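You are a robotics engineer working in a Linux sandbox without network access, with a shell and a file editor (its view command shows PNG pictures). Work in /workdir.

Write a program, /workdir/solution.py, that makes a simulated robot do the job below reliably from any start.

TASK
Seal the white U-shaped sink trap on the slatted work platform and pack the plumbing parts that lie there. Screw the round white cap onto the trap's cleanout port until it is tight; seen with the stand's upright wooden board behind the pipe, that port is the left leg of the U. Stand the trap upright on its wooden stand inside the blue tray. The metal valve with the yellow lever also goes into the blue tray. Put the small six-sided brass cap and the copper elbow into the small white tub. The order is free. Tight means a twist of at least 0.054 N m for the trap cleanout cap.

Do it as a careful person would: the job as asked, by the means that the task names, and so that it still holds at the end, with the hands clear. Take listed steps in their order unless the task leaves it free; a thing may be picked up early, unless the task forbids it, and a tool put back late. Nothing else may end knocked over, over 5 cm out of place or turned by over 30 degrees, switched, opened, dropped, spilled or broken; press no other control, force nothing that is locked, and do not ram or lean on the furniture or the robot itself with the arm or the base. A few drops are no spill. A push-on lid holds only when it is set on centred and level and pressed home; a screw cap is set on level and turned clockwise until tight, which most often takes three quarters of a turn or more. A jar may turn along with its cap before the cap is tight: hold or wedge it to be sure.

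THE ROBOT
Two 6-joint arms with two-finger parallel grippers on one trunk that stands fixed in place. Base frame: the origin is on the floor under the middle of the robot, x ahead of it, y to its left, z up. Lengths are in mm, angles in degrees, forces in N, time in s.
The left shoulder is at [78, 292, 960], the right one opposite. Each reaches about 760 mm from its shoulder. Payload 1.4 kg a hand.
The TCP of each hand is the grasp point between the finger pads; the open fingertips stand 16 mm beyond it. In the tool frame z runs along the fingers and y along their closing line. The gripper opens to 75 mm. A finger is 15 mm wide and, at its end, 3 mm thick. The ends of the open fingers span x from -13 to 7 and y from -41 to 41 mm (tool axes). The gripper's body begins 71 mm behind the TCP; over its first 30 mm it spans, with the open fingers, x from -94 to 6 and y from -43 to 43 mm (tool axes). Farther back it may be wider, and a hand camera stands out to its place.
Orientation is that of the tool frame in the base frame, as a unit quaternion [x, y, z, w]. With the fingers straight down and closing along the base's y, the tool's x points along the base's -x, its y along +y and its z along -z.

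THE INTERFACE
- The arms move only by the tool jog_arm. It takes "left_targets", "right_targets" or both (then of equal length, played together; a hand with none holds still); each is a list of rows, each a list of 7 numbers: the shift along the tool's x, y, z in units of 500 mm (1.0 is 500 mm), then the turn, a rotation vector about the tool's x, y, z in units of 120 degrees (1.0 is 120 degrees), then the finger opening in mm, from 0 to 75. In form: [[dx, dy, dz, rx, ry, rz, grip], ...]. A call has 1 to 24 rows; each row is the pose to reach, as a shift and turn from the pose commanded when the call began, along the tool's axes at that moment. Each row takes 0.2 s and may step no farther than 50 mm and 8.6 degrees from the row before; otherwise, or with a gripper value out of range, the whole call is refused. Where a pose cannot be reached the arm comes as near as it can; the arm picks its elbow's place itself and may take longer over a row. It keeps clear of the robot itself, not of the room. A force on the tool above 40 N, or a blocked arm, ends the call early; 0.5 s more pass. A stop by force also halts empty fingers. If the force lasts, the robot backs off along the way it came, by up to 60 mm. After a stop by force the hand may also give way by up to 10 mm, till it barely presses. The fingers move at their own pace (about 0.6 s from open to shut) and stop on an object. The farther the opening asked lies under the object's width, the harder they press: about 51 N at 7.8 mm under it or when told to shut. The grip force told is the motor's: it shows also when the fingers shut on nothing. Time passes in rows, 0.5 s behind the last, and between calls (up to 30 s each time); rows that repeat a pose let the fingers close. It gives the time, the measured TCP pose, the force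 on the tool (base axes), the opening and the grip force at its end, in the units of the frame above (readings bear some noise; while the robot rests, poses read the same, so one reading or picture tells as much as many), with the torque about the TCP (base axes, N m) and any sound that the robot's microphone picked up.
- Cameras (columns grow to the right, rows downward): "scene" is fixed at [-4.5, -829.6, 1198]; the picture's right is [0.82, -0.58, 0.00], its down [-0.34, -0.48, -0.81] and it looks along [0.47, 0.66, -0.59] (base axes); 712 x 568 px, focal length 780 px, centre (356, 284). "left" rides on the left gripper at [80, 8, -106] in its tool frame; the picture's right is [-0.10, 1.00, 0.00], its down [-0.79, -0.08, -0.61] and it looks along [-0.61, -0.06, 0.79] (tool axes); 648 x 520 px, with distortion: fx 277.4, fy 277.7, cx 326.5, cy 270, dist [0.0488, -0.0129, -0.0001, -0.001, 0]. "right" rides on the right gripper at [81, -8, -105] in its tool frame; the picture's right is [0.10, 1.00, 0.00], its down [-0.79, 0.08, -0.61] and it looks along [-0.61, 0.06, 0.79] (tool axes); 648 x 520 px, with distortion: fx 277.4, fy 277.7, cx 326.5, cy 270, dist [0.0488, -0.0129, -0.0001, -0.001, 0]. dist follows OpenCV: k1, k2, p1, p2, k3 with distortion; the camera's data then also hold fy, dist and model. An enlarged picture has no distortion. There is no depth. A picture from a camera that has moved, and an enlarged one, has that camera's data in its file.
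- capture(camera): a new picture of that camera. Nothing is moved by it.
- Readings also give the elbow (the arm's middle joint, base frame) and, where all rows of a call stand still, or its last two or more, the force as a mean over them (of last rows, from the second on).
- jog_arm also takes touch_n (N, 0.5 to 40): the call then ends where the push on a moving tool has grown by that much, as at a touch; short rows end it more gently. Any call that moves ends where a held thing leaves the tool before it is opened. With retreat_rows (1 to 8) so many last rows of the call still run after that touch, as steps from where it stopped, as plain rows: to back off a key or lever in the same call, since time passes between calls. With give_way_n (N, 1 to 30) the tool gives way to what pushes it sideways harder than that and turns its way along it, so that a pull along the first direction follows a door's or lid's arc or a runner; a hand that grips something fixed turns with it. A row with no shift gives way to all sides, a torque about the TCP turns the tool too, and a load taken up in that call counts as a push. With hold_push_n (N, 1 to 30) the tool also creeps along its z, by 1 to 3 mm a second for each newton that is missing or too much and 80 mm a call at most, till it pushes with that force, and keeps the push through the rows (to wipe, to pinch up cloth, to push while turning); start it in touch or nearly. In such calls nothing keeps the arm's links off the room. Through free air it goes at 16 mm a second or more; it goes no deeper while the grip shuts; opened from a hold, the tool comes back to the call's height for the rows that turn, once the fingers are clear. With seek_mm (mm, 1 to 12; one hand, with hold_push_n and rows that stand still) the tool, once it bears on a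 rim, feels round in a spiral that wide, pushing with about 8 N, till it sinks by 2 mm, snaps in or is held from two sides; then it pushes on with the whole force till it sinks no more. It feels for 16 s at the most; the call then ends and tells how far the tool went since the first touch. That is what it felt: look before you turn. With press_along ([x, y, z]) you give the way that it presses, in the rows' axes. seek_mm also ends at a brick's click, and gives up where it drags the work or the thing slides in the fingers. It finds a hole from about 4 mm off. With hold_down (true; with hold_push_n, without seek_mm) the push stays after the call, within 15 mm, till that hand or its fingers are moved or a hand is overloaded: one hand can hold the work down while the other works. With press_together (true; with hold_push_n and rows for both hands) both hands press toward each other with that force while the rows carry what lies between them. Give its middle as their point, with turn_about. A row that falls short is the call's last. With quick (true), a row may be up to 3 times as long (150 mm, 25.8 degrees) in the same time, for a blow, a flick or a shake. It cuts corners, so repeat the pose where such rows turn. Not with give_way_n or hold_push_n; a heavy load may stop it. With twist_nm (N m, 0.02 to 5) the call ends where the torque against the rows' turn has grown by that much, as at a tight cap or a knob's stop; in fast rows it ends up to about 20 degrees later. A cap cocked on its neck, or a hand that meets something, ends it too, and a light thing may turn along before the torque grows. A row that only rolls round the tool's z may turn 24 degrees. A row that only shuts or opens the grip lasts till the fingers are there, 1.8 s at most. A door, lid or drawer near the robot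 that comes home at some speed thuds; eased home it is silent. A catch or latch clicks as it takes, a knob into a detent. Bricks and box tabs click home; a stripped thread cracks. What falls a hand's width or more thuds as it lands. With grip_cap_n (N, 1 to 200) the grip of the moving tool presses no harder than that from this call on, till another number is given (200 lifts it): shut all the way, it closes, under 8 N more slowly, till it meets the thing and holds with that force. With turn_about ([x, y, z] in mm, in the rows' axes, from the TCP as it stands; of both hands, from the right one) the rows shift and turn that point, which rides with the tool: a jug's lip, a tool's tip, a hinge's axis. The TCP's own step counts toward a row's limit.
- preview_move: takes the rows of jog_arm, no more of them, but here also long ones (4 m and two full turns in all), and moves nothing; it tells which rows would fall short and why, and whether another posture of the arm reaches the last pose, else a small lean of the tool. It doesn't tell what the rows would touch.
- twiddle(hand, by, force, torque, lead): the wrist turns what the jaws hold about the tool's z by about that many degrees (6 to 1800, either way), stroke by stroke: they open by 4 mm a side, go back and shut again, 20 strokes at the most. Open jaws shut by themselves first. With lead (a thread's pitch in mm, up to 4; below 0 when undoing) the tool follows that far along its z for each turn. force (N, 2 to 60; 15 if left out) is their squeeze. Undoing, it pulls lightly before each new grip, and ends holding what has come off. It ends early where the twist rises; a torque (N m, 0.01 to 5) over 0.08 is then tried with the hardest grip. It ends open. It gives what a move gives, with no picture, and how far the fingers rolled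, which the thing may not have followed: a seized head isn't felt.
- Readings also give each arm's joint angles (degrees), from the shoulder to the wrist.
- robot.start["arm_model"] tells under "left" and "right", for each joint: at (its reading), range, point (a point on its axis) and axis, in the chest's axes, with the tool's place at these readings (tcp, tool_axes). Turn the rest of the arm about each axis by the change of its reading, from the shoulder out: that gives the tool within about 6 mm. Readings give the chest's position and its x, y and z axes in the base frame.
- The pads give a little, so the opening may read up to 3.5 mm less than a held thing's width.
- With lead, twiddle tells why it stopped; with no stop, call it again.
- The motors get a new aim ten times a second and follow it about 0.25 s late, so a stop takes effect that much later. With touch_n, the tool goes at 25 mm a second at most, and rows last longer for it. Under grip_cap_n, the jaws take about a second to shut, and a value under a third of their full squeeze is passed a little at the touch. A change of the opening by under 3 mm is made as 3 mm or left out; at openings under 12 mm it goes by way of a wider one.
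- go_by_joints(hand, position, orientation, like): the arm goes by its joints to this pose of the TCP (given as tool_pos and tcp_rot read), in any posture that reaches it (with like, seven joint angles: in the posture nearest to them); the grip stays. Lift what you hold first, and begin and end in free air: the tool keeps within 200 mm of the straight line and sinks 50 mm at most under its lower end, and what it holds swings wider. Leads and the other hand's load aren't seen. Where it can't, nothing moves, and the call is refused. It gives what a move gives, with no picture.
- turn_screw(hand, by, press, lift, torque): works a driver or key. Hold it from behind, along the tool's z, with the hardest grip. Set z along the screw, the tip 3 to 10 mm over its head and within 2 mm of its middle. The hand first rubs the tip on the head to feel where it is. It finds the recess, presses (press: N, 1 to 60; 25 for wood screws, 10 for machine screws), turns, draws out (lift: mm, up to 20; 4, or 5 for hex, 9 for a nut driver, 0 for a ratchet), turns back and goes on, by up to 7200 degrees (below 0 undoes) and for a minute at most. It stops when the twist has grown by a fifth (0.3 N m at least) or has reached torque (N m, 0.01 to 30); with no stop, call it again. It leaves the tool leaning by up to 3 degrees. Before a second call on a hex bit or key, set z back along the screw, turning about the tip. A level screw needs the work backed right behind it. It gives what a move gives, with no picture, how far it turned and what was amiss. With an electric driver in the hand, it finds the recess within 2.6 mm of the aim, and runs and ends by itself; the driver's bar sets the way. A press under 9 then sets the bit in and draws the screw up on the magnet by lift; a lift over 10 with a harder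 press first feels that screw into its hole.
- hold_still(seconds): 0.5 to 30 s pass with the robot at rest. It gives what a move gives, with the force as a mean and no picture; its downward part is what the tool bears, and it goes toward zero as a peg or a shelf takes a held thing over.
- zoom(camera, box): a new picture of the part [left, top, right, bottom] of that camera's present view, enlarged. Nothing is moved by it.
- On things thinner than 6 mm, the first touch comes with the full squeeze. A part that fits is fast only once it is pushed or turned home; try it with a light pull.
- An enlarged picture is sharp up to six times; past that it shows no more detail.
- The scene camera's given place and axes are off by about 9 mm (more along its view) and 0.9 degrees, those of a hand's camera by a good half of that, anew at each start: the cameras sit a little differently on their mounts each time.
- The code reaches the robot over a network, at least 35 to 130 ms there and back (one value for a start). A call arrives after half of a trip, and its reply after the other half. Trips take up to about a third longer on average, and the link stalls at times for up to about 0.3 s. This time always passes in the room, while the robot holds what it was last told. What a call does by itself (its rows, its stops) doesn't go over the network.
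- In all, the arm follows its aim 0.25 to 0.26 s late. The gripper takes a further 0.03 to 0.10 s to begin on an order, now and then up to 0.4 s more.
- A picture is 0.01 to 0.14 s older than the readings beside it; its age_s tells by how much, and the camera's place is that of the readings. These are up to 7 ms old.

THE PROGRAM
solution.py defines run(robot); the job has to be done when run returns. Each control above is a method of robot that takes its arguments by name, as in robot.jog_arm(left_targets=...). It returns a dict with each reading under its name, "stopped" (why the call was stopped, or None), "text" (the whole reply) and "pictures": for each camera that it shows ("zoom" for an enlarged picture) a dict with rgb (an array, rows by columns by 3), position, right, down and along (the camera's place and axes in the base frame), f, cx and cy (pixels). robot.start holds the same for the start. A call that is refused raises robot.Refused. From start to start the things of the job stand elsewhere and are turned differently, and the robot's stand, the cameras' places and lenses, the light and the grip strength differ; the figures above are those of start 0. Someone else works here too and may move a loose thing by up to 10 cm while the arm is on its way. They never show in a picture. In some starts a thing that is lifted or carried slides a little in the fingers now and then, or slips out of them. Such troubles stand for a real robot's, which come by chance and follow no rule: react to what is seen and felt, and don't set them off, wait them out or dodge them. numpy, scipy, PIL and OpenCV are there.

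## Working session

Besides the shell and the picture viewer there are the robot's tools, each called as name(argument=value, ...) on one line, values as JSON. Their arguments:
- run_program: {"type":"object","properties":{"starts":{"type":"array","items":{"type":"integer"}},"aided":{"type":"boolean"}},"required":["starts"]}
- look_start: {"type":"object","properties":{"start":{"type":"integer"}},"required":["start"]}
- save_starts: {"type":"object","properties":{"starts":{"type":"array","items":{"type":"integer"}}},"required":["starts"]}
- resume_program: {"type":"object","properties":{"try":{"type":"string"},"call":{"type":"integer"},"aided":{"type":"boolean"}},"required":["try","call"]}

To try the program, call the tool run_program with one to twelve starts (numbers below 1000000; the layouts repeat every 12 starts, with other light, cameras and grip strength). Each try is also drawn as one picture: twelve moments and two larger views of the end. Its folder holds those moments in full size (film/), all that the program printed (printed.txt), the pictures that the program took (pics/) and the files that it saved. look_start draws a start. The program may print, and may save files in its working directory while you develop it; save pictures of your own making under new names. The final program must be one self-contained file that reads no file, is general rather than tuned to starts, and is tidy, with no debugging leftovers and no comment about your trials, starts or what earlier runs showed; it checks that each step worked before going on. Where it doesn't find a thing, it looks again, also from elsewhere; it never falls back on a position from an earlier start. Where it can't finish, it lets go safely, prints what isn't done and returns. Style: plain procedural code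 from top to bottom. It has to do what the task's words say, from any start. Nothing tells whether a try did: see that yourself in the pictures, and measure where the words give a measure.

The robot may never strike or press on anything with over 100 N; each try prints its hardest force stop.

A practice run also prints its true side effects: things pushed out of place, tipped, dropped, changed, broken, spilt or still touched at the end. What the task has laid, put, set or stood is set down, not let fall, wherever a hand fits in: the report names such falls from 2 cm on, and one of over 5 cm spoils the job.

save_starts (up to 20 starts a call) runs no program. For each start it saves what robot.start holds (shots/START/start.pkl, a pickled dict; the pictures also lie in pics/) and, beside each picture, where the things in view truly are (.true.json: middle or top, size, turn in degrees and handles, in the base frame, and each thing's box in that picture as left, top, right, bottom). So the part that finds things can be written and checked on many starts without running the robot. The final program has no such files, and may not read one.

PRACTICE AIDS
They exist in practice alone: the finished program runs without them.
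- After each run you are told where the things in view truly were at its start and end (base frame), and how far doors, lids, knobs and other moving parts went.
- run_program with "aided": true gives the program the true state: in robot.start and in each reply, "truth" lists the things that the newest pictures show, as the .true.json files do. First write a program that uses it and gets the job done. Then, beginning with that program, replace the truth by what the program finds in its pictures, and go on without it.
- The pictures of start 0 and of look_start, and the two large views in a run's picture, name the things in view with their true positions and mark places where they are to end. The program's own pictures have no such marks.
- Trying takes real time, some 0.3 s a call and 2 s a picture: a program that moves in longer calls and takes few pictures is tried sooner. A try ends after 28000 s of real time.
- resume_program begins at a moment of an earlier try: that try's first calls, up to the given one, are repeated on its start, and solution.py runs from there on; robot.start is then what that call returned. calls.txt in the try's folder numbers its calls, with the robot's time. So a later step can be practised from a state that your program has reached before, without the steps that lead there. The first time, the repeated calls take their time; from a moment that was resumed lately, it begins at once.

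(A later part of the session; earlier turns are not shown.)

```bash
cd /workdir; cat src/d_plan.py src/e_look.py
```

```text
# ---------------------------------------------------------------- planning

HOMES = {"elbow": "tub", "brass cap": "tub", "valve": "tray", "trap": "tray"}
MAP_HALF = np.array([360, 660])  # of the obstacle map, which has a cell for each mm
PINCH = 8                        # how far beyond the TCP things are taken
OPEN_TO_TAKE, OPEN_TO_LEAVE = 18, 8
FALLS, FALL_COSTS = np.array([0, 8, 16, 30]), (0, 12, 35, 300)  # things are let go higher only where the hand has no room
RELAY_COST = 60                  # of setting a thing down on the way and taking it anew
TILTS = (0, 10, 20, 27, 34, 40, 45, 50)


def grasp_table(*groups):
    """Tool poses on a thing, from groups of (point, yaws, tilts, width, cost)."""
    rows = [(pointing(point, yaw, tilt) @ shift(0, 0, -PINCH), width, cost + 0.3 * abs(tilt))
            for point, yaws, tilts, width, cost in groups for yaw in yaws for tilt in tilts]
    return dict(zip(("poses", "widths", "costs"), map(np.array, zip(*rows))))


def trap_grasps(cap=None):
    """The trap is taken by its port, or by the cap once that is on."""
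    if cap is None:
        return grasp_table(((PORT_X, 0, 115), (-30, 0, 30, 150, 180, 210), TILTS[:6], 42, 0))
    return grasp_table(((PORT_X, 0, cap[2, 3] + 8), yaw_of(cap) + FLATS, TILTS[:6], 50, 0))


FLATS = 22.5 + 45 * np.arange(8)
GRASPS = {
    "trap": trap_grasps(),
    "white cap": grasp_table(((0, 0, 12), FLATS, TILTS[:5], 50, 0)),
    "brass cap": grasp_table(((0, 0, 15), range(0, 360, 60), (-15,) + TILTS, 26, 0)),
    "elbow": grasp_table(((-17, 11.2, 14), (0, 180), TILTS, 25, 0), ((11.2, -17, 14), (90, 270), TILTS, 25, 0)),
    "valve": grasp_table(((0, 0, 17), (0, 180), (-15,) + TILTS, 35, 0),
                         ((-33, 0, 17), (0, 180), TILTS, 27, 15), ((33, 0, 17), (0, 180), TILTS, 27, 15),
                         ((17, 0, 50), (90, 270), (10, 20, 30, 40, 50, 55, 60), 50, 250)),
}


def spots(xs, ys, zs, yaws):
    x, y, z, yaw = grid(xs, ys, zs, yaws)
    return shift(x, y, z) @ turn("z", yaw)


def some(mask, count):
    """Up to count indices, spread evenly over those where the mask holds."""
    return np.random.default_rng(0).permutation(np.flatnonzero(mask))[:count]


def obstacle_map(things, without=None):
    """Heights of the obstacles and, for each height, every cell's distance from what is at least that high."""
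    heights = np.zeros(2 * MAP_HALF, np.uint8)
    for name in things.keys() - {without}:
        layer = np.zeros_like(heights)
        for corners, colour in sorted(SHAPES[name]["parts"], key=lambda part: part[0][:, 2].max()):
            corners = apply(things[name], corners)
            hull = cv2.convexHull((corners[:, :2] + MAP_HALF)[:, ::-1].round().astype(np.int32))
            if colour != "hollow" or "room" in SHAPES[name]:
                cv2.fillConvexPoly(layer, hull, FLOOR if colour == "hollow" else 3 * int(corners[:, 2].max() / 3 + 2))
        heights = np.maximum(heights, layer)
    levels = np.unique(heights)
    distances = [cv2.distanceTransform(np.uint8(heights < level), cv2.DIST_L2, 5).clip(0, 99).astype(np.uint8)
                 for level in [*levels, 255]]
    return levels, np.array(distances)


def clearance(obstacles, poses, points):
    """For each pose, the least level distance between the points and an obstacle."""
    levels, distances = obstacles
    layer_at = np.searchsorted(levels, np.arange(256)).astype(np.int32)
    gaps = np.zeros(len(poses))
    for first in range(0, len(poses), 200):
        part = poses[first:first + 200].astype(np.float32)
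        x, y, z = (part[:, k] @ np.c_[points, np.ones(len(points))].T.astype(np.float32) for k in range(3))
        i, j = ((value + half + 0.5).clip(0, 2 * half - 1).astype(np.int32) for value, half in zip((x, y), MAP_HALF))
        gaps[first:first + 200] = distances[layer_at[z.clip(0, 255).astype(np.int32)], i, j].min(1)
    return gaps


def footprint(name):
    """Points on and within a thing's outline from above, just over the floor that it stands on."""
    above, ground = np.array([1.0, 1, 5000]), np.stack(grid(*[np.arange(-120, 121, 15)] * 2, [0]), -1)
    edge = outline(SHAPES[name], above)[0] * [1, 1, 0]
    edge = edge[np.unique(edge // 5, axis=0, return_index=True)[1]]
    return np.vstack([edge, ground[hidden(SHAPES[name], above, ground)]]) + [0, 0, FLOOR + 2]


def crowding(gap):
    return np.where(gap >= 2, 250 / np.clip(gap, 2, 25) - 10, np.inf)


def strain(hand, poses):
    """Cost of poses near the arm's limits; the last stretch of the elbow gains little reach and counts more."""
    joints = joints_for(hand, poses)
    left = np.fmin(slack(joints), (joints[..., 2] - JOINT_LOW[2]) / 3)
    return np.where(left > 0, 100 / (np.clip(left, 0, 19) + 1) - 5, np.inf)


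def grasp_costs(hand, obstacles, places, grasps, wider, onward=shift(0, 0, 70)):
    """Cost of each grasp (columns) on a thing in each place (rows), where the arm must also reach onward from it."""
    tools = places[:, None] @ grasps["poses"]
    costs = strain(hand, tools)
    able = np.isfinite(costs)
    costs[able] += 0.5 * strain(hand, onward @ tools[able])
    for width in np.unique(grasps["widths"]):
        able = np.isfinite(costs) & (grasps["widths"] == width)
        costs[able] += crowding(clearance(obstacles, tools[able], hand_points(min(width + wider, 75))))
    return costs


def port_axis():
    return (THINGS["trap"] @ shift(PORT_X, 0, 0))[:2, 3]


def about_port(degrees):
    """A clockwise turn about the axis of the trap's port."""
    axis = shift(*port_axis(), 0)
    return axis @ turn("z", -np.asarray(degrees, float)) @ inv(axis)


def platform_places(name):
    """Free places on the middle of the platform, each on a slat. Places are given in the frame of their anchor."""
    places = spots(SLATS[1:-1], np.arange(-280, 281, 28), [0], np.arange(0, SHAPES[name]["repeat"], 22.5))
    reach = abs(apply(places, footprint(name))[..., 0]).max(1)
    costs = 3 * crowding(clearance(obstacle_map(THINGS, name), places, footprint(name)) / 2)
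    keep = some(np.isfinite(costs) & (reach < PLATFORM_HALF[0]), 900)
    return dict(anchor=None, places=places[keep], costs=costs[keep])


def screwing_cost(places):
    """How awkward it is to screw the cap on with the trap in each of these places."""
    ports = places @ shift(PORT_X, 0, PORT_Z + 20)
    costs = []
    for hand in SIDE:
        outward = ports[:, :2, 3] - ARMS[hand]["calibration"][:2]
        yaws = np.degrees(np.arctan2(outward[:, 1], outward[:, 0]))
        costs.append(sum(strain(hand, pointing(ports[:, :3, 3].T, yaws + roll)) for roll in (-70, 0, 70)))
    obstacles = obstacle_map(THINGS, "trap")
    swept = [places @ shift(PORT_X, 0, 0) @ turn("z", angle) @ shift(-PORT_X, 0, 0) for angle in (0, -20, -40)]
    gap = np.min([clearance(obstacles, poses, footprint("trap")) for poses in swept], axis=0)
    return 2 * np.min(costs, axis=0) + crowding(np.maximum(gap, 2))


def working_places():
    """Places for the trap where the cap is easily screwed on, the nearer the better."""
    goal = platform_places("trap")
    distance = norm(goal["places"][:, :2, 3] - THINGS["trap"][:2, 3], axis=1)
    return dict(goal, costs=goal["costs"] + screwing_cost(goal["places"]) + 0.1 * distance)


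def port_places():
    places = spots([PORT_X], [0], [PORT_Z + 12], np.arange(0, 45, 7.5))
    return dict(anchor="trap", places=places, costs=np.zeros(len(places)))


def is_packed(name):
    if name not in THINGS or HOMES.get(name) not in THINGS:
        return False
    x, y, z = (inv(THINGS[HOMES[name]]) @ THINGS[name])[:3, 3]
    return (np.abs([x, y]) < SHAPES[HOMES[name]]["room"]).all() and z < 40


def home_places(name, partner=None):
    """Places for a thing in its container that leave room for a partner that is still to come."""
    home, room = THINGS[HOMES[name]], SHAPES[HOMES[name]]["room"]
    xs, ys = (np.linspace(-half, half, 2 * int(half ** 0.5 * 2) + 1) for half in room)
    places = spots(xs, ys, [FLOOR] if name == "trap" else FLOOR + FALLS, np.arange(0, SHAPES[name]["repeat"], 15))
    places = places[(abs(apply(places, footprint(name))[..., :2]).max(1) < np.subtract(room, 2)).all(1)]
    places = places[some(np.ones(len(places)), 12000)]
    costs = crowding(clearance(obstacle_map(THINGS, name), home @ places, footprint(name)))
    costs += np.interp(places[:, 2, 3] - FLOOR, FALLS, FALL_COSTS)
    if partner:
        costs += partner_costs(name, home @ shift(0, 0, FLOOR - places[:, 2, 3]) @ places, partner)
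    keep = np.argsort(costs)[:min(2500, np.isfinite(costs).sum())]
    return dict(anchor=HOMES[name], places=places[keep], costs=costs[keep])


def partner_costs(name, places, partner):
    """For each place of a thing, the least cost of then adding its partner."""
    goal, grasps = home_places(partner), GRASPS[partner]
    obstacles = obstacle_map(THINGS, partner)
    taking = [grasp_costs(hand, obstacles, THINGS[partner][None], grasps, OPEN_TO_TAKE) for hand in SIDE]
    totals = np.min([leaving_costs(hand, partner, goal, obstacles) + np.minimum(costs, RELAY_COST + 30)
                     for hand, costs in zip(SIDE, taking)], axis=0) + grasps["costs"]
    alone, frames, best = obstacle_map({name: np.eye(4)}), inv(places), np.full(len(places), np.inf)
    for row in some(totals.min(1) < totals.min(initial=np.inf) + 120, 400):
        grasp, place = totals[row].argmin(), THINGS[goal["anchor"]] @ goal["places"][row]
        fingers = apply(grasps["poses"][grasp], hand_points(grasps["widths"][grasp] + OPEN_TO_LEAVE))
        points = apply(place, np.vstack([footprint(partner), fingers]))
        open_ = (best > totals[row, grasp]) & (clearance(alone, frames, points[::12]) >= 2)
        gaps = clearance(alone, frames[open_], points[points[:, 2] < 65])
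        best[open_] = np.minimum(best[open_], totals[row, grasp] + crowding(gaps))
    return best


def leaving_costs(hand, name, goal, obstacles, grasps=None):
    """Cost of leaving a thing in each place of a goal (rows) with each grasp (columns)."""
    places = THINGS.get(goal["anchor"], np.eye(4)) @ goal["places"]
    onward = about_port(60) if goal["anchor"] == "trap" else shift(0, 0, 70)
    return goal["costs"][:, None] + grasp_costs(hand, obstacles, places, grasps or GRASPS[name], OPEN_TO_LEAVE, onward)


def plan_step(name, goal):
    """The cheapest next step that takes a thing to a goal, or to a place from where it gets there."""
    obstacles, grasps = obstacle_map(THINGS, name), GRASPS[name]

    def onward_costs(places, leaving):
        return np.array([grasp_costs(hand, obstacles, places, grasps, OPEN_TO_TAKE) + grasps["costs"] + costs
                         for hand, costs in zip(SIDE, leaving)])

    def best_step(goal):
        leaving = [leaving_costs(hand, name, goal, obstacles).min(0, initial=np.inf) for hand in SIDE]
        totals = onward_costs(THINGS[name][None], leaving)[:, 0]
        hand, grasp = np.unravel_index(totals.argmin(), totals.shape)
        return dict(cost=totals.min(), name=name, hand=list(SIDE)[hand], grasp=grasps["poses"][grasp],
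                    width=grasps["widths"][grasp], goal=goal), leaving

    step, leaving = best_step(goal)
    if step["cost"] > np.min(leaving) + RELAY_COST:
        relay = platform_places(name)
        relay["costs"] += onward_costs(relay["places"], leaving).min((0, 2)) + RELAY_COST
        step = min(step, best_step(relay)[0], key=lambda step: step["cost"])
    return step


# ---------------------------------------------------------------- looking

TYPICAL_SCORE = {"tray": 0.83, "trap": 0.85, "tub": 0.92, "white cap": 0.9, "valve": 0.55, "elbow": 0.52,
                 "brass cap": 0.8}
LOOKALIKES = {"tub": ["trap"], "white cap": ["trap", "tub"], "brass cap": ["valve"]}
PLATFORM_AREA = (-170, 170), (-540, 540)
LYING = [8, 8, 0.8, 0.6, 0.6, 8]  # how freely a thing's pose is fitted while it lies on the platform


def mask_hand(hand, view):
    """Mark the parts of a view that the gripper and its load hide."""
    arm = ARMS[hand]
    paint(view["clear"], view, inv(arm["mount"]), gripper_parts(arm["opening"]), 0, 3)
    view["unladen"] = view["clear"].copy()
    if arm["held"]:
        paint(view["clear"], view, inv(arm["mount"]) @ arm["hold"], corners_of(arm["held"]), 0, 3)


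def follow_slide(hand, view):
    """Correct where the held thing sits, if the picture shows that it has slid in the fingers."""
    arm, tool = ARMS[hand], tool_pose(hand)
    expected = tool @ arm["hold"]
    fits = [fit_thing(dict(view, clear=view["unladen"]), arm["held"], shift(0, 0, -slide) @ expected,
                      [4, 0.5, 4, 0.5, 3, 0.5], (4, 3, 2, 1), tool) for slide in (0, 6, 12)]
    pose, score, _ = max(fits, key=lambda fit: fit[1])
    if score > 0.9 * TYPICAL_SCORE[arm["held"]] and norm(between(expected, pose)) > 6:
        arm["hold"] = inv(tool) @ pose


def look(robot, hand):
    """A new picture of a hand's camera, matched to the platform."""
    view = make_view(robot.capture(camera=hand)["pictures"][hand])
    if not ARMS[hand]["aligned"]:
        calibrate_mount(hand, view)
    mask_hand(hand, view)
    align(hand, view)
    add_colours(hand, view)
    add_edge_maps(view)
    if ARMS[hand]["held"]:
        follow_slide(hand, view)
    return view


def view_for(view, name):
    """The view without the parts in which other things hide this one or could be taken for it."""
    clear = view["clear"].copy()
    local = {other: inv(view["camera"]) @ pose for other, pose in THINGS.items()}
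    for other in THINGS.keys() - {name}:
        alike, around = other in LOOKALIKES.get(name, []), other == HOMES.get(name) and is_packed(name)
        within = name == HOMES.get(other) and is_packed(other)
        if alike or around or within or name in local and norm(local[other][:3, 3]) < norm(local[name][:3, 3]):
            free = np.ones_like(clear)
            paint(free, view, local[other], corners_of(other), 0, 1)
            if around:
                paint(free, view, local[other], corners_of(other)[1:], 1)
            clear *= free
    return dict(view, clear=clear)


def stays(name, pose):
    """Whether a pose is about the one in which the thing was last seen."""
    if name not in THINGS:
        return False
    repeat, step = SHAPES[name]["repeat"], inv(THINGS[name]) @ pose
    return norm(step[:2, 3]) < 15 and abs((yaw_of(step) + repeat / 2) % repeat - repeat / 2) < 35


def locate(view, name, thorough):
    """Best pose of a thing in the picture and how sure it is (about 1); sought near its last place, if it has one."""
    view = view_for(view, name)

    def fit(pose, reaches=(4, 3, 2, 1.5)):
        pose, score, share = fit_thing(view, name, pose, LYING, reaches)
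        return score / TYPICAL_SCORE[name] * ramp(share, 0.1, 0.45), share, pose

    fits, area = [], PLATFORM_AREA
    if name in THINGS:
        fits, area = [fit(THINGS[name])], THINGS[name][:2, 3:] + [-130, 130]
    if thorough or not fits or fits[0][0] < 0.85 and fits[0][1] > 0.45:
        fits += [fit(pose) for pose in candidates(view, name, 5, area)]
        fits += [fit(upright(pose, pose[2, 3] if pose[2, 3] > 2 else 0), (7, 5, 3, 2, 1.5))
                 for quality, _, pose in sorted(fits, key=lambda fit: -fit[0])[:2] if 0.25 < quality < 1]
    quality, _, pose = max(fits, key=lambda fit: fit[0] + 0.3 * min(fit[1], 0.8) + 0.15 * stays(name, fit[2]),
                           default=(0, 0, None))
    return pose, quality


def glimpse(view, name):
    """A rough pose for a thing that lies askew in its container, if enough of its colour shows in there."""
    opening, camera = np.zeros_like(view["clear"]), view["camera"]
    paint(opening, view, inv(camera) @ THINGS[HOMES[name]], corners_of(HOMES[name])[1:], 1)
    rows, columns = np.nonzero(opening * view["clear"] * view["colours"][SHAPES[name]["colour"]] > 0.6)
    if len(rows) * ((inv(camera) @ THINGS[name])[2, 3] / view["focal"][0]) ** 2 > 200:
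        ray = camera[:3, :3] @ np.r_[(np.median([columns, rows], axis=1) - view["centre"]) / view["focal"], 1]
        return shift(*(camera[:3, 3] - ray * (camera[2, 3] - 20) / ray[2])) @ turn("z", yaw_of(THINGS[name]))


def note(name, pose):
    """Record a thing's pose; what lies in it goes with it."""
    if name in THINGS:
        repeat = SHAPES[name]["repeat"]
        pose = pose @ turn("z", -repeat * round(yaw_of(inv(THINGS[name]) @ pose) / repeat))
        for content in [content for content, home in HOMES.items() if home == name and is_packed(content)]:
            THINGS[content] = pose @ inv(THINGS[name]) @ THINGS[content]
    THINGS[name] = pose
    if name in HOMES or name == "white cap":
        THINGS[name] = upright(pose, FLOOR if is_packed(name) else 0)


def tie(hand, view, fits):
    """The slats tell nothing about y: there the arm is calibrated by the things that have stayed in place."""
    arm = ARMS[hand]
    offsets = [(pose - THINGS[name])[:2, 3] for name, (pose, quality) in fits.items()
               if name in THINGS and quality > 0.65]
    offsets = [y for x, y in offsets if abs(x) < 7 and abs(y) < 30]
    if offsets and view["aligned"]:
        count = len(arm["calibration"])
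        probes = arm["calibration"] + np.vstack([np.zeros(count), 1e-3 * np.eye(count)])
        ys = (true_pose(arm["joints"], probes) @ arm["mount"])[:, 1, 3]
        slopes = (ys[1:] - ys[0]) / 1e-3
        shares = arm["doubt"] @ slopes
        gain = shares / (slopes @ shares + 6 / len(offsets))
        arm["calibration"] = arm["calibration"] - gain * np.median(offsets)
        arm["doubt"] = arm["doubt"] - np.outer(gain, shares)
    correction = tool_pose(hand) @ arm["mount"] @ inv(view["camera"])
    view["camera"] = correction @ view["camera"]
    return {name: (correction @ pose, quality) for name, (pose, quality) in fits.items() if quality > 0}


def observe(robot, hand, sought=None):
    """Take a picture and note the things that it shows; returns their names and the view."""
    view, seen = look(robot, hand), []
    names = [name for name in TYPICAL_SCORE if ARMS[hand]["aligned"] and name != ARMS[hand]["held"]
             and (name != "white cap" or SCREWING["cap"] is None)]
    fits = {name: locate(view, name, name == sought) for name in names
            if name == sought or name not in THINGS or norm((THINGS[name] - view["camera"])[:3, 3]) < 520}
    for name, (pose, quality) in tie(hand, view, fits).items():
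        if quality > (0.6 if stays(name, pose) else 0.85):
            note(name, pose)
            seen.append(name)
    CHECKED.update(seen)
    return seen, view
```

```bash
cd /workdir; cat src/f_task.py
```

```text
# ---------------------------------------------------------------- handling

WEIGHTS = {"trap": 3.5, "valve": 2.5}
HIGH = 200  # height of the TCP at which the empty hand clears everything


def within_limits(joints):
    return np.clip(joints, JOINT_LOW, JOINT_HIGH)


def rest_joints(hand):
    return np.array([30 * SIDE[hand], 10, 130, 40, 0, 0.0])


def park(robot, hand):
    if abs(ARMS[hand]["joints"] - rest_joints(hand)).max() > 5:
        cross(robot, hand, true_pose(rest_joints(hand), ARMS[hand]["calibration"]))


def moving_points(hand):
    """Points on the hand and under what it holds, in the tool's axes."""
    arm = ARMS[hand]
    points = hand_points(round(arm["opening"]))
    if arm["held"]:
        points = np.vstack([points, apply(arm["hold"], footprint(arm["held"]) - [0, 0, FLOOR + 2])])
    return points


def cross(robot, hand, pose):
    """Rise, cross over and come down to a pose; a load goes no higher than the things on the way demand."""
    arm, now = ARMS[hand], tool_pose(hand)
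    obstacles, points = obstacle_map(THINGS, arm["held"]), moving_points(hand)
    lowest = min(now[2, 3], pose[2, 3]) if arm["held"] or norm(between(now, pose)[:3]) < 80 else HIGH
    for level in np.arange(lowest, 340, 15):
        up, down = (within_limits(joints_for(hand, straight(end, shift(0, 0, max(level - end[2, 3], 0)) @ end)))
                    for end in (now, pose))
        way = np.linspace(up[-1], down[-1], 40)
        poses = shift(0, 0, -12) @ true_pose(way, arm["calibration"])
        if np.isfinite(way).all() and clearance(obstacles, poses, points).min() > 15:
            for path in (up, way, np.vstack([down[::-1], within_limits(joints_for(hand, pose))])):
                if abs(path[-1] - arm["joints"]).max() > 2:
                    follow(robot, hand, path)
            return
    raise Trouble(f"the {hand} arm finds no free way")


def travel(robot, hand, pose):
    for other in SIDE.keys() - {hand}:
        park(robot, other)
    cross(robot, hand, pose)


def viewpoint(hand, point):
    """A pose from which the hand's camera looks down on a point."""
    base = ARMS[hand]["calibration"][:2]
    x, y = point - base
    return (shift(*base, HIGH) @ turn("z", np.degrees(np.arctan2(y, x)))
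            @ pointing((np.clip(np.hypot(x, y) - 60, 230, 420), 0, 0), 0))


def outlooks(robot, hand, name):
    """Poses from which a hand may look at a thing, each after its merit; a load stays level and over the platform."""
    arm, now, obstacles = ARMS[hand], tool_pose(hand), obstacle_map(THINGS, ARMS[hand]["held"])
    around = np.arange(-250, 251, 50)
    places = spots(THINGS[name][0, 3] + around, THINGS[name][1, 3] + around, [0], range(0, 360, 30))
    stances = pointing((0, 0, HIGH), 0, [-15, 0, 20])
    if arm["held"]:
        places = places[(abs(places[:, :2, 3]) < np.subtract(PLATFORM_HALF, 40)).all(1)]
        stances = shift(-now[0, 3], -now[1, 3], [15, 60]) @ now
    poses = (places[:, None] @ stances).reshape(-1, 4, 4)
    poses = poses[slack(joints_for(hand, poses)) > 4]
    poses = poses[clearance(obstacles, shift(0, 0, -12) @ poses, moving_points(hand)) > 15]
    view, cameras = make_view(robot.start["pictures"][hand]), poses @ arm["mount"]
    mask_hand(hand, view)
    in_view = sample(cv2.blur(view["clear"], (31, 31), borderType=cv2.BORDER_CONSTANT),
                     project(view, inv(cameras) @ THINGS[name], SHAPES[name]["points"][::5])).mean(1)
    lines = np.repeat([shift(0, 0, 15) @ THINGS[name]], len(poses), 0)
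    lines[:, :, 2] = (cameras - lines)[:, :, 3]
    gaps = clearance(obstacle_map(THINGS, name), lines, np.outer(np.linspace(0, 0.7, 60), [0, 0, 1]))
    effort = abs(joints_for(hand, poses) - arm["joints"]).max(1) - abs(arm["joints"] - rest_joints(hand)).max()
    merits = in_view + np.minimum(gaps, 20) / 40 - norm(lines[:, :, 2], axis=1) / 1000 - effort / 900
    return [(merit, hand, pose, camera[:3, 3]) for merit, pose, camera in zip(merits, poses, cameras)]


def look_at(robot, name):
    """Look at a thing's last place from up to three sides, with the laden hand if there is one; tells if it is there."""
    hands = [hand for hand, arm in ARMS.items() if arm["held"]] or SIDE
    options, rough = [option for hand in hands for option in outlooks(robot, hand, name)], None
    for _ in range(3):
        if options:
            _, hand, pose, eye = max(options, key=lambda option: option[0])
            travel(robot, hand, pose)
            seen, view = observe(robot, hand, name)
            if name in seen:
                return True
            if name != "trap" and is_packed(name) and rough is None:
                rough = glimpse(view, name)
            options = [option for option in options if norm(option[3] - eye) > 110]
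    if rough is not None:
        note(name, rough)
        CHECKED.add(name)
    return rough is not None


def first_look(robot, hand):
    """Find the platform with an arm's camera."""
    set_grip(robot, hand, 75)
    for x, y, tilt in ((410, 250, 8), (380, 300, 0), (430, 330, 12), (350, 220, 5)):
        jump(robot, hand, unchain(inv(arm_base(hand)) @ pointing((x, y * SIDE[hand], 860), 0, tilt)))
        if look(robot, hand)["aligned"]:
            return
    raise Trouble(f"the {hand} camera does not find the platform")


def search(robot, name):
    """Look over the whole platform till a thing is found; till then its last place stays an obstacle."""
    for x, y in zip(*grid((0, 110, -110), (0, 200, -200, 380, -380))):
        hand = min(SIDE, key=lambda hand: norm([x, y] - ARMS[hand]["calibration"][:2]))
        travel(robot, hand, viewpoint(hand, np.array([x, y])))
        last = THINGS.pop(name, None)
        if name in observe(robot, hand)[0]:
            return
        if last is not None:
            THINGS[name] = last
    raise Trouble(f"the {name} is not found")


def check(robot, *names):
    """Make sure of the places of things that have not been seen since they were last handled."""
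    for name in names:
        if name not in CHECKED and not (name in THINGS and look_at(robot, name)):
            search(robot, name)


def single_grasp(step):
    return dict(poses=step["grasp"][None], widths=np.array([step["width"]]))


def take(robot, step):
    """Come down on a thing, looking again on the way, and shut the fingers on it."""
    name, hand, grasp, arm = step["name"], step["hand"], step["grasp"], ARMS[step["hand"]]

    def cost():
        return grasp_costs(hand, obstacle_map(THINGS, name), THINGS[name][None], single_grasp(step), OPEN_TO_TAKE).item()

    set_grip(robot, hand, step["width"] + OPEN_TO_TAKE)
    bearable = max(cost() + 60, 120)
    for _ in range(3):
        expected = THINGS[name] @ grasp
        travel(robot, hand, shift(0, 0, 55) @ expected)
        if name not in observe(robot, hand, name)[0]:
            raise Trouble(f"the {name} is not where it was")
        if cost() >= bearable:
            raise Trouble(f"the {name} has to be taken another way")
        if norm(between(expected, THINGS[name] @ grasp)) < 15:
            break
    move(robot, hand, shift(0, 0, 35) @ THINGS[name] @ grasp, 15)
    move(robot, hand, THINGS[name] @ grasp, 8)
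    miss = between(THINGS[name] @ grasp, tool_pose(hand))
    if norm(miss[:3]) > 7:
        raise Trouble(f"the hand does not get down to the {name}")
    set_grip(robot, hand, 0)
    if not -5 < arm["opening"] - step["width"] < 4:
        raise Trouble(f"the fingers have not got hold of the {name}")
    arm.update(held=name, hold=inv(grasp @ shift(miss[0], 0, miss[2])), load=WEIGHTS.get(name, 0))


def let_go(robot, hand):
    """Open the fingers a little and lift the hand off what it held."""
    arm = ARMS[hand]
    if arm["load"]:
        arm["load"] = 0
        follow(robot, hand, [arm["joints"]])
    set_grip(robot, hand, arm["opening"] + OPEN_TO_LEAVE + 1)
    CHECKED.difference_update([arm["held"], HOMES.get(arm["held"])])
    arm["held"] = None
    now = tool_pose(hand)
    follow(robot, hand, within_limits(joints_for(hand, straight(now, shift(0, 0, 70) @ now))), 15)


def bring_over(robot, step):
    """Carry the held thing over the best place of its goal, checked in a picture from there; returns the place."""
    name, hand, goal, arm = step["name"], step["hand"], step["goal"], ARMS[step["hand"]]
    anchor, looked, confirmed = goal["anchor"], False, False
    above = shift(0, 0, 70 if anchor in HOMES.values() else 25)
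    for _ in range(6):
        places = THINGS.get(anchor, np.eye(4)) @ goal["places"]
        costs = leaving_costs(hand, name, goal, obstacle_map(THINGS, name), single_grasp(step))[:, 0]
        misses = norm(between(tool_pose(hand) @ arm["hold"], above @ places), axis=1)
        best = (costs + np.minimum(misses, 30)).argmin()
        if np.isinf(costs[best]):
            raise Trouble(f"there is no room to put the {name} down as planned")
        if confirmed and misses[best] < 20:
            return places[best]
        travel(robot, hand, above @ places[best] @ inv(arm["hold"]))
        confirmed = anchor in observe(robot, hand, anchor)[0] + [None] or looked
        looked = not confirmed and look_at(robot, anchor)
        if not confirmed and not looked:
            raise Trouble(f"the {anchor} is not where it was")
    raise Trouble(f"the place for the {name} keeps changing")


def set_down(robot, step):
    """Carry the held thing to its goal and leave it there."""
    name, hand, arm = step["name"], step["hand"], ARMS[step["hand"]]
    for highest in (0, 22, 35):
        place = bring_over(robot, step)
        target = place @ inv(arm["hold"])
        above = shift(0, 0, tool_pose(hand)[2, 3] - target[2, 3]) @ target
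        move(robot, hand, shift(0, 0, -8) @ above, 8)
        move(robot, hand, shift(0, 0, -1) @ target, 8, free=False)
        if (tool_pose(hand) @ arm["hold"])[2, 3] < max(place[2, 3] + 12, highest * (name != "trap")):
            note(name, tool_pose(hand) @ arm["hold"])
            let_go(robot, hand)
            return
        move(robot, hand, above, 10, free=False)
    raise Trouble(f"the {name} does not go down into its place")


def carry_out(robot, step):
    if np.isinf(step["cost"]):
        raise Trouble(f"no arm can take the {step['name']} to its place")
    take(robot, step)
    now = tool_pose(step["hand"])
    move(robot, step["hand"], shift(0, 0, 20) @ now, 8, free=False)
    if step["goal"]["anchor"] == "trap":
        seat_cap(robot, step)
        turn_cap(robot, step["hand"])
    else:
        set_down(robot, step)


# ---------------------------------------------------------------- the cleanout cap

THREAD_TOP, THREAD_TURN = 6, 540  # the thread takes the cap this far over the rim and draws it down in this turn
PRESS = 7                         # keeps the trap from turning along till the twist is well over what is asked


def cap_height():
    return PORT_Z + THREAD_TOP * max(1 - SCREWING["turned"] / THREAD_TURN, 0)


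def cap_on_trap(hand):
    return inv(THINGS["trap"]) @ tool_pose(hand) @ ARMS[hand]["hold"]


def note_cap(hand):
    """Record that the cap in this hand sits on the trap; with no hand, that the port is open."""
    cap = hand and shift(PORT_X, 0, cap_height()) @ turn("z", yaw_of(cap_on_trap(hand)))
    SCREWING["cap"], SHAPES["trap"], GRASPS["trap"] = cap, trap_shape(cap), trap_grasps(cap)
    THINGS.pop("white cap", None)
    if hand is None:
        SCREWING.update(turned=0, tight=False)


def cap_offset(robot, hand):
    """Where the held cap's underside is from the port's mouth in a new picture, in the trap's axes."""
    seen, view = observe(robot, hand)
    if "trap" not in seen:
        raise Trouble("the trap is not seen under the cap")
    tool, arm = tool_pose(hand), ARMS[hand]
    pose, score, _ = fit_thing(dict(view, clear=view["unladen"]), "white cap", tool @ arm["hold"],
                               [2, 0.5, 0.3, 0.2, 0.2, 0.5], (4, 3, 2, 1), tool)
    if score > 0.6:
        arm["hold"] = inv(tool) @ pose
    return cap_on_trap(hand)[:3, 3] - [PORT_X, 0, PORT_Z]


def seat_cap(robot, step):
    """Lower the cap on to the port, steering by the pictures, till the thread holds it up over the rim."""
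    hand, arm, drift = step["hand"], ARMS[step["hand"]], np.zeros(3)
    for _ in range(6):
        place = bring_over(robot, step)
        place = upright(inv(THINGS["trap"]) @ place, PORT_Z)
        for height in (26, 19, 14, 10, -4):
            move(robot, hand, THINGS["trap"] @ shift(*([0, 0, height] - drift)) @ place @ inv(arm["hold"]), 3,
                 free=False)
            offset = cap_offset(robot, hand)
            if 0 < height < 26:
                drift += offset * [0.5, 0.5, 0]
        if offset[2] > THREAD_TOP / 2 and norm(offset[:2]) < 3:
            note_cap(hand)
            return
        move(robot, hand, shift(0, 0, 30) @ tool_pose(hand), 5, free=False)
    raise Trouble("the cap does not catch the thread")


def stroke_room(hand, pose, margin):
    """How many degrees the arm can turn the cap on from this tool pose, keeping a margin to its limits."""
    able = slack(joints_for(hand, about_port(np.arange(0, 226, 5)) @ pose)) > margin
    return 5 * (np.cumprod(able).sum() - 1)


def turn_cap(robot, hand):
    """Press on the held cap and turn it as far as the arm goes, or till the trap turns along with it."""
    arm = ARMS[hand]
    yaw = yaw_of(tool_pose(hand) @ arm["hold"])

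    def tool_on_port():
        return shift(*port_axis(), cap_height()) @ turn("z", yaw) @ inv(arm["hold"])

    room = stroke_room(hand, about_port(10) @ tool_on_port(), 1) + 10
    arm["load"] = -PRESS
    while room >= 20 and not SCREWING["tight"]:
        angle = min(room, 60 if SCREWING["turned"] < THREAD_TURN - 90 else 20)
        trap, cap = THINGS["trap"], cap_on_trap(hand)
        path = about_port(np.linspace(0, angle, int(angle / 4) + 1)) @ tool_on_port()
        follow(robot, hand, within_limits(joints_for(hand, path)))
        yaw, room = yaw - angle, room - angle
        cap_offset(robot, hand)
        gained, along = yaw_of(inv(cap_on_trap(hand)) @ cap), yaw_of(inv(THINGS["trap"]) @ trap)
        SCREWING["turned"] += gained
        SCREWING["tight"] = along > max(10, 2.5 * gained) and SCREWING["turned"] > THREAD_TURN / 2
        if SCREWING["turned"] > 2 * THREAD_TURN:
            note_cap(None)
            raise Trouble("the cap turns without taking the thread")
    note_cap(hand)
    let_go(robot, hand)


def regrip_cap(robot):
    """Take the cap on the trap by the flats that allow the longest stroke, and turn it on."""
    grasps = [grasp for grasp in GRASPS["trap"]["poses"] if grasp[2, 2] < -0.999]
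    hand, grasp = max(((hand, grasp) for hand in SIDE for grasp in grasps),
                      key=lambda choice: stroke_room(choice[0], THINGS["trap"] @ choice[1], 3))
    take(robot, dict(name="trap", hand=hand, grasp=grasp, width=50))
    ARMS[hand].update(held="white cap", hold=ARMS[hand]["hold"] @ SCREWING["cap"])
    turn_cap(robot, hand)


# ---------------------------------------------------------------- the job

def seal_step(robot):
    """One step toward a tight cap: move the trap within reach, put the cap on, or turn it further."""
    check(robot, "trap")
    if SCREWING["tight"]:
        return True
    awkward = screwing_cost(THINGS["trap"][None])[0]
    if awkward > RELAY_COST:
        step = plan_step("trap", working_places())
        if step["cost"] + RELAY_COST < awkward:
            return carry_out(robot, step)
    if SCREWING["cap"] is None:
        check(robot, "white cap")
        carry_out(robot, plan_step("white cap", port_places()))
    else:
        regrip_cap(robot)


def pack_step(robot, names, partners):
    """One step toward packing whichever of these things is best packed first."""
    check(robot, *names, HOMES[names[0]])
    partners = [name for name in partners if name in THINGS and not is_packed(name)]
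    steps = [plan_step(name, home_places(name, *[other for other in partners if other != name]))
             for name in names if not is_packed(name)]
    if not steps:
        return True
    carry_out(robot, min(steps, key=lambda step: step["cost"]))


def recover(robot):
    """Free both hands: a cap on its thread stays there, anything else that is held is set down on the platform."""
    for hand, arm in ARMS.items():
        name = arm["held"]
        if name:
            set_grip(robot, hand, 0)
        if name == "white cap" and SCREWING["cap"] is not None:
            note_cap(hand)
            let_go(robot, hand)
        elif name and arm["opening"] > EMPTY:
            arm["load"] = WEIGHTS.get(name, 0)
            move(robot, hand, shift(0, 0, 25) @ tool_pose(hand), 8, free=False)
            set_down(robot, dict(name=name, hand=hand, grasp=inv(arm["hold"]), width=round(arm["opening"]),
                                 goal=platform_places(name)))
        elif name:
            THINGS[name] = upright(tool_pose(hand) @ arm["hold"], 0)
            arm.update(held=None, load=0)
        if arm["grip"] == 0:
            let_go(robot, hand)
    return True


def attempt(robot, step, *arguments):
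    try:
        return step(robot, *arguments)
    except (Trouble, robot.Refused) as trouble:
        print("Trouble:", trouble)
        CHECKED.clear()


def work(robot, tries, step, *arguments):
    """Repeat a step till it finds its job done; returns whether it did."""
    return any(attempt(robot, recover) and attempt(robot, step, *arguments) for _ in range(tries))


def survey(robot):
    """Calibrate both arms and find all things."""
    for hand in ("right", "left"):
        if not ARMS[hand]["aligned"]:
            first_look(robot, hand)
            for y in (330, 80):
                cross(robot, hand, viewpoint(hand, np.array([0, y * SIDE[hand]])) @ shift(0, 0, -50))
                observe(robot, hand)
            park(robot, hand)
    check(robot, *TYPICAL_SCORE)
    return True


def withdraw(robot):
    """Clear the hands; what could not be put anywhere else is lowered where it hangs."""
    for hand, arm in ARMS.items():
        if arm["held"]:
            now = tool_pose(hand)
            lowered = shift(0, 0, -(now @ arm["hold"])[2, 3]) @ now
            attempt(robot, follow, hand, within_limits(joints_for(hand, straight(now, lowered))), 8)
            let_go(robot, hand)
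        park(robot, hand)
    return True


def run(robot):
    set_up(robot.start)
    note_cap(None)
    work(robot, 2, survey)
    small = "elbow", "brass cap"
    jobs = {"small parts into the tub": (10, pack_step, small, small),
            "valve into the tray": (7, pack_step, ["valve"], ["trap"]),
            "cap tight on the trap": (16, seal_step),
            "trap into the tray": (7, pack_step, ["trap"], ["valve"])}
    undone = list(jobs)
    for _ in range(2):
        if all(arm["aligned"] for arm in ARMS.values()):
            undone = [job for job, steps in jobs.items() if not work(robot, *steps)]
            CHECKED.clear()
    if not work(robot, 3, withdraw):
        attempt(robot, withdraw)
    print("Not done: " + "; ".join(undone) if undone else "All done.")
```

```bash
cd /workdir; cat dev/show.py; cat dev/pushes.py; cat dev/hook.py; cat dev/ed.py; cat mk.sh
```

```text
# show.py run calls...  -> m.png with overlays of the things as noted after each picture
exec(open('/workdir/dev/rep.py').read())
class R:
    def capture(s,camera): return s.r
def restore(states,i):
    A,T,S=states[i][:3]
    import copy
    ARMS.clear(); ARMS.update(copy.deepcopy(A)); THINGS.clear(); THINGS.update(copy.deepcopy(T)); SCREWING.update(S)
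    CHECKED.clear(); CHECKED.update(states[i][3] if len(states[i])>3 else T)
    SHAPES['trap']=trap_shape(S['cap']); GRASPS['trap']=trap_grasps(S['cap'])
    for a in ARMS.values(): a.setdefault('woods',[])
def again(log,states,i,sought=None):
    restore(states,i); rob=R(); rob.r=log[i][2]; hand=log[i][1]['camera']
    return (hand,)+observe(rob,hand,sought)
def load(run): return loadlog(run), pickle.load(open(f'/workdir/runs/{run}/states.pkl','rb'))
if __name__=='__main__':
    log,states=load(sys.argv[1]); ims=[]
    for i in map(int,sys.argv[2:]):
        hand,seen,view=again(log,states,i); arm=ARMS[hand]
        th=[(n,THINGS[n]) for n in THINGS if n!=arm['held']]+([(arm['held'],tool_pose(hand)@arm['hold'])] if arm['held'] else [])
        im=overlay(view,th,1.0,mask=False); cv2.putText(im,f'{i} {hand} '+' '.join(n[:4] for n in seen),(3,14),0,0.5,(255,255,0),1); ims.append(im)
    mont(ims,'/workdir/m.png',3 if len(ims)!=4 else 2,1.0 if len(ims)<=4 else 0.85)
# motions of things that are not held, slides of held things
exec(open('/workdir/dev/load.py').read())
import re
NT={v:k for k,v in TN.items()}
for run in sys.argv[1:]:
    run=run.rstrip('/').split('/')[-1]
    log=pickle.load(open(f'/workdir/runs/{run}/log.pkl','rb')); notes=open(f'/workdir/runs/{run}/notes.txt').read()
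    held={}; cur=None; ev={}
    for m in re.finditer(r'\[(\d+) \d+s\] (TAKE (.*?) (?:left|right)|held|LET GO|PRINT Trouble: .*left the tool)',notes):
        if m[3]: nm=m[3]
        elif m[2]=='held': ev[int(m[1])+1]=nm
        elif m[2]=='LET GO': ev[int(m[1])+1]='-'+nm
        else: ev[int(m[1])]='-'+nm
    last={}; out=[]; rel={}
    for i,(name,kw,r) in enumerate(log):
        if i in ev: cur=None if ev[i][0]=='-' else ev[i]; rel[ev[i].lstrip('-')]=i
        if not isinstance(r,dict): continue
        for t in r.get('truth') or []:
            if t['name'] in NT and 'centre' in t:
                n=NT[t['name']]; v=np.array(t['centre']+[t['yaw'],t.get('tilt',0)])
                if n in last and n!=cur and not (n=='white cap' and cur=='trap') and not (n=='trap' and cur=='white cap' and abs(v-last[n][1])[:3].max()<6):
                    d=v-last[n][1]; d[3]=(d[3]+180)%360-180
                    if abs(d[:3]).max()>3.5 or abs(d[3:]).max()>4: out.append(f"{i if last[n][0]==i-1 else str(last[n][0])+'-'+str(i)}{'R' if 0<=i-rel.get(n,-9)<3 else ''} {n[:5]} {d.astype(int).tolist()}".replace(', ',','))
                last[n]=i,v
    print(run,' | '.join(out))


# ---- dev hook
import pickle, time, traceback, builtins, copy
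np.set_printoptions(precision=1, suppress=True, linewidth=200)
TN = {'tray': 'parts tray', 'tub': 'small white tub', 'trap': 'sink trap', 'valve': 'ball valve', 'elbow': 'copper elbow', 'white cap': 'trap cleanout cap', 'brass cap': 'brass test cap'}
LIMIT = 1000; NOTES = []; REC = [None]
def say(*a): NOTES.append(f"[{len(REC[0].log) - 1} {REC[0].t:.0f}s] " + ' '.join(map(str, a)))
def print(*a): say('PRINT', *a); builtins.print(f'[{len(REC[0].log) - 1}]', *a)
class Rec:
    def __init__(s, robot):
        s.r = robot; s.start = robot.start; s.Refused = robot.Refused; s.log = [('start', {}, robot.start)]; s.truth = robot.start.get('truth'); s.t = 0; s.states = {}
    def __getattr__(s, name):
        def call(**kw):
            if s.t > LIMIT: raise TimeoutError('dev limit')
            if name == 'capture': s.states[len(s.log)] = copy.deepcopy((ARMS, THINGS, SCREWING, CHECKED))
            try: r = getattr(s.r, name)(**kw)
            except s.r.Refused as e:
                s.log.append((name, kw, str(e))); say('REFUSED', e); raise
            q = dict(r); s.t = r.get('time_s') or s.t
            if r.get('pictures'): q['pictures'] = {k: dict(p, rgb=cv2.imencode('.png', p['rgb'])[1]) for k, p in r['pictures'].items()}
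            s.log.append((name, kw, q)); s.truth = r.get('truth') or s.truth
            ex = {k: v for k, v in r.items() if not (k.startswith(('left_', 'right_', 'chest')) or k in ('text', 'pictures', 'truth', 'time_s')) and v and 'allow' not in k}
            if ex: say('EXTRA', ex)
            return r
        return call
def short(T): return f"({T[0,3]:.0f},{T[1,3]:.0f},{T[2,3]:.0f};{yaw_of(T):.0f})"
QS = {}
def wrap(fn, before=None, after=None):
    f = globals()[fn]
    def g(*a, **k):
        if before: before(*a, **k)
        r = f(*a, **k)
        if after: after(r, *a, **k)
        return r
    globals()[fn] = g
def _obs(r, robot, hand, sought=None):
    say('look', hand[0], short(tool_pose(hand)), '' if r[1]['aligned'] else 'NOT-ALIGNED', sought or '', '|', *[f"{n[:5]}{'' if n in r[0] else '?'}={q:.2f}{short(p) if n == sought or m > 12 else ''}" for n, (p, q, m) in QS.items() if q > 0.3]); QS.clear()
wrap('locate', after=lambda r, view, name, *a: QS.update({name: (*r, norm((r[0] - THINGS[name])[:2, 3]) if name in THINGS and r[0] is not None else 99)}))
wrap('observe', lambda *a: QS.clear(), _obs)
wrap('take', lambda robot, s: say('TAKE', s['name'], s['hand'], 'w', s['width'], 'tilt', round(np.degrees(np.arccos(min(1, -s['grasp'][2, 2])))), 'cost', round(s.get('cost', 0)), '->', s.get('goal', {}).get('anchor')),
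     lambda r, robot, s: say('held', ARMS[s['hand']]['opening'], ARMS[s['hand']]['squeeze'], (inv(s['grasp']) @ inv(ARMS[s['hand']]['hold']))[:3, 3]))
wrap('bring_over', after=lambda r, robot, s: say('place', short(r), short(inv(THINGS.get(s['goal']['anchor'], np.eye(4))) @ r)))
wrap('let_go', lambda robot, h: say('LET GO', ARMS[h]['held'], short(tool_pose(h) @ ARMS[h]['hold']) if ARMS[h]['held'] else '', ARMS[h]['opening']))
wrap('cap_offset', after=lambda r, robot, h: say('   offset', r, 'turned', round(SCREWING['turned']), 'trap', short(THINGS['trap']), 'hold', ARMS[h]['hold'][:3, 3]))
wrap('glimpse', after=lambda r, view, n: say('glimpse', n, r is not None and short(r)))
_fs = follow_slide
def follow_slide(hand, view):
    h = ARMS[hand]['hold']; _fs(hand, view)
    if h is not ARMS[hand]['hold']: say('SLID', ARMS[hand]['held'], (ARMS[hand]['hold'] - h)[:3, 3], between(h, ARMS[hand]['hold'])[3:])
_run = run
def run(robot):
    rec = REC[0] = Rec(robot); NOTES.clear(); t0 = time.time()
    try: _run(rec)
    except TimeoutError: print('DEV LIMIT')
    except Exception: print(traceback.format_exc())
    builtins.print('turned', round(SCREWING['turned']), 'tight', SCREWING['tight'], 'real', round(time.time() - t0), 'cpu', round(time.process_time()))
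    pickle.dump(rec.log, open('log.pkl', 'wb')); pickle.dump(rec.states, open('states.pkl', 'wb')); open('notes.txt', 'w').write('\n'.join(NOTES) + '\n')
def sub(f,a,b):
    f='/workdir/src/'+[n for n in __import__('os').listdir('/workdir/src') if n.startswith(f)][0]
    s=open(f).read(); assert s.count(a)==1,(f,a,s.count(a)); open(f,'w').write(s.replace(a,b))
def func(f,name,text):
    import re
    f='/workdir/src/'+[n for n in __import__('os').listdir('/workdir/src') if n.startswith(f)][0]
    s=open(f).read(); m=re.search(r'^def '+name+r'\(.*?(?=\n\n\n|\Z)',s,re.S|re.M); assert m,name
    open(f,'w').write(s[:m.start()]+text.strip('\n')+('\n' if m.end()==len(s) else '')+s[m.end():])
#!/bin/sh
cd /workdir; if [ "$1" = final ]; then cat src/[a-z]_*.py > solution.py; else cat src/[a-z]_*.py dev/hook.py > solution.py; fi; python -c "import solution" && wc -l solution.py
```

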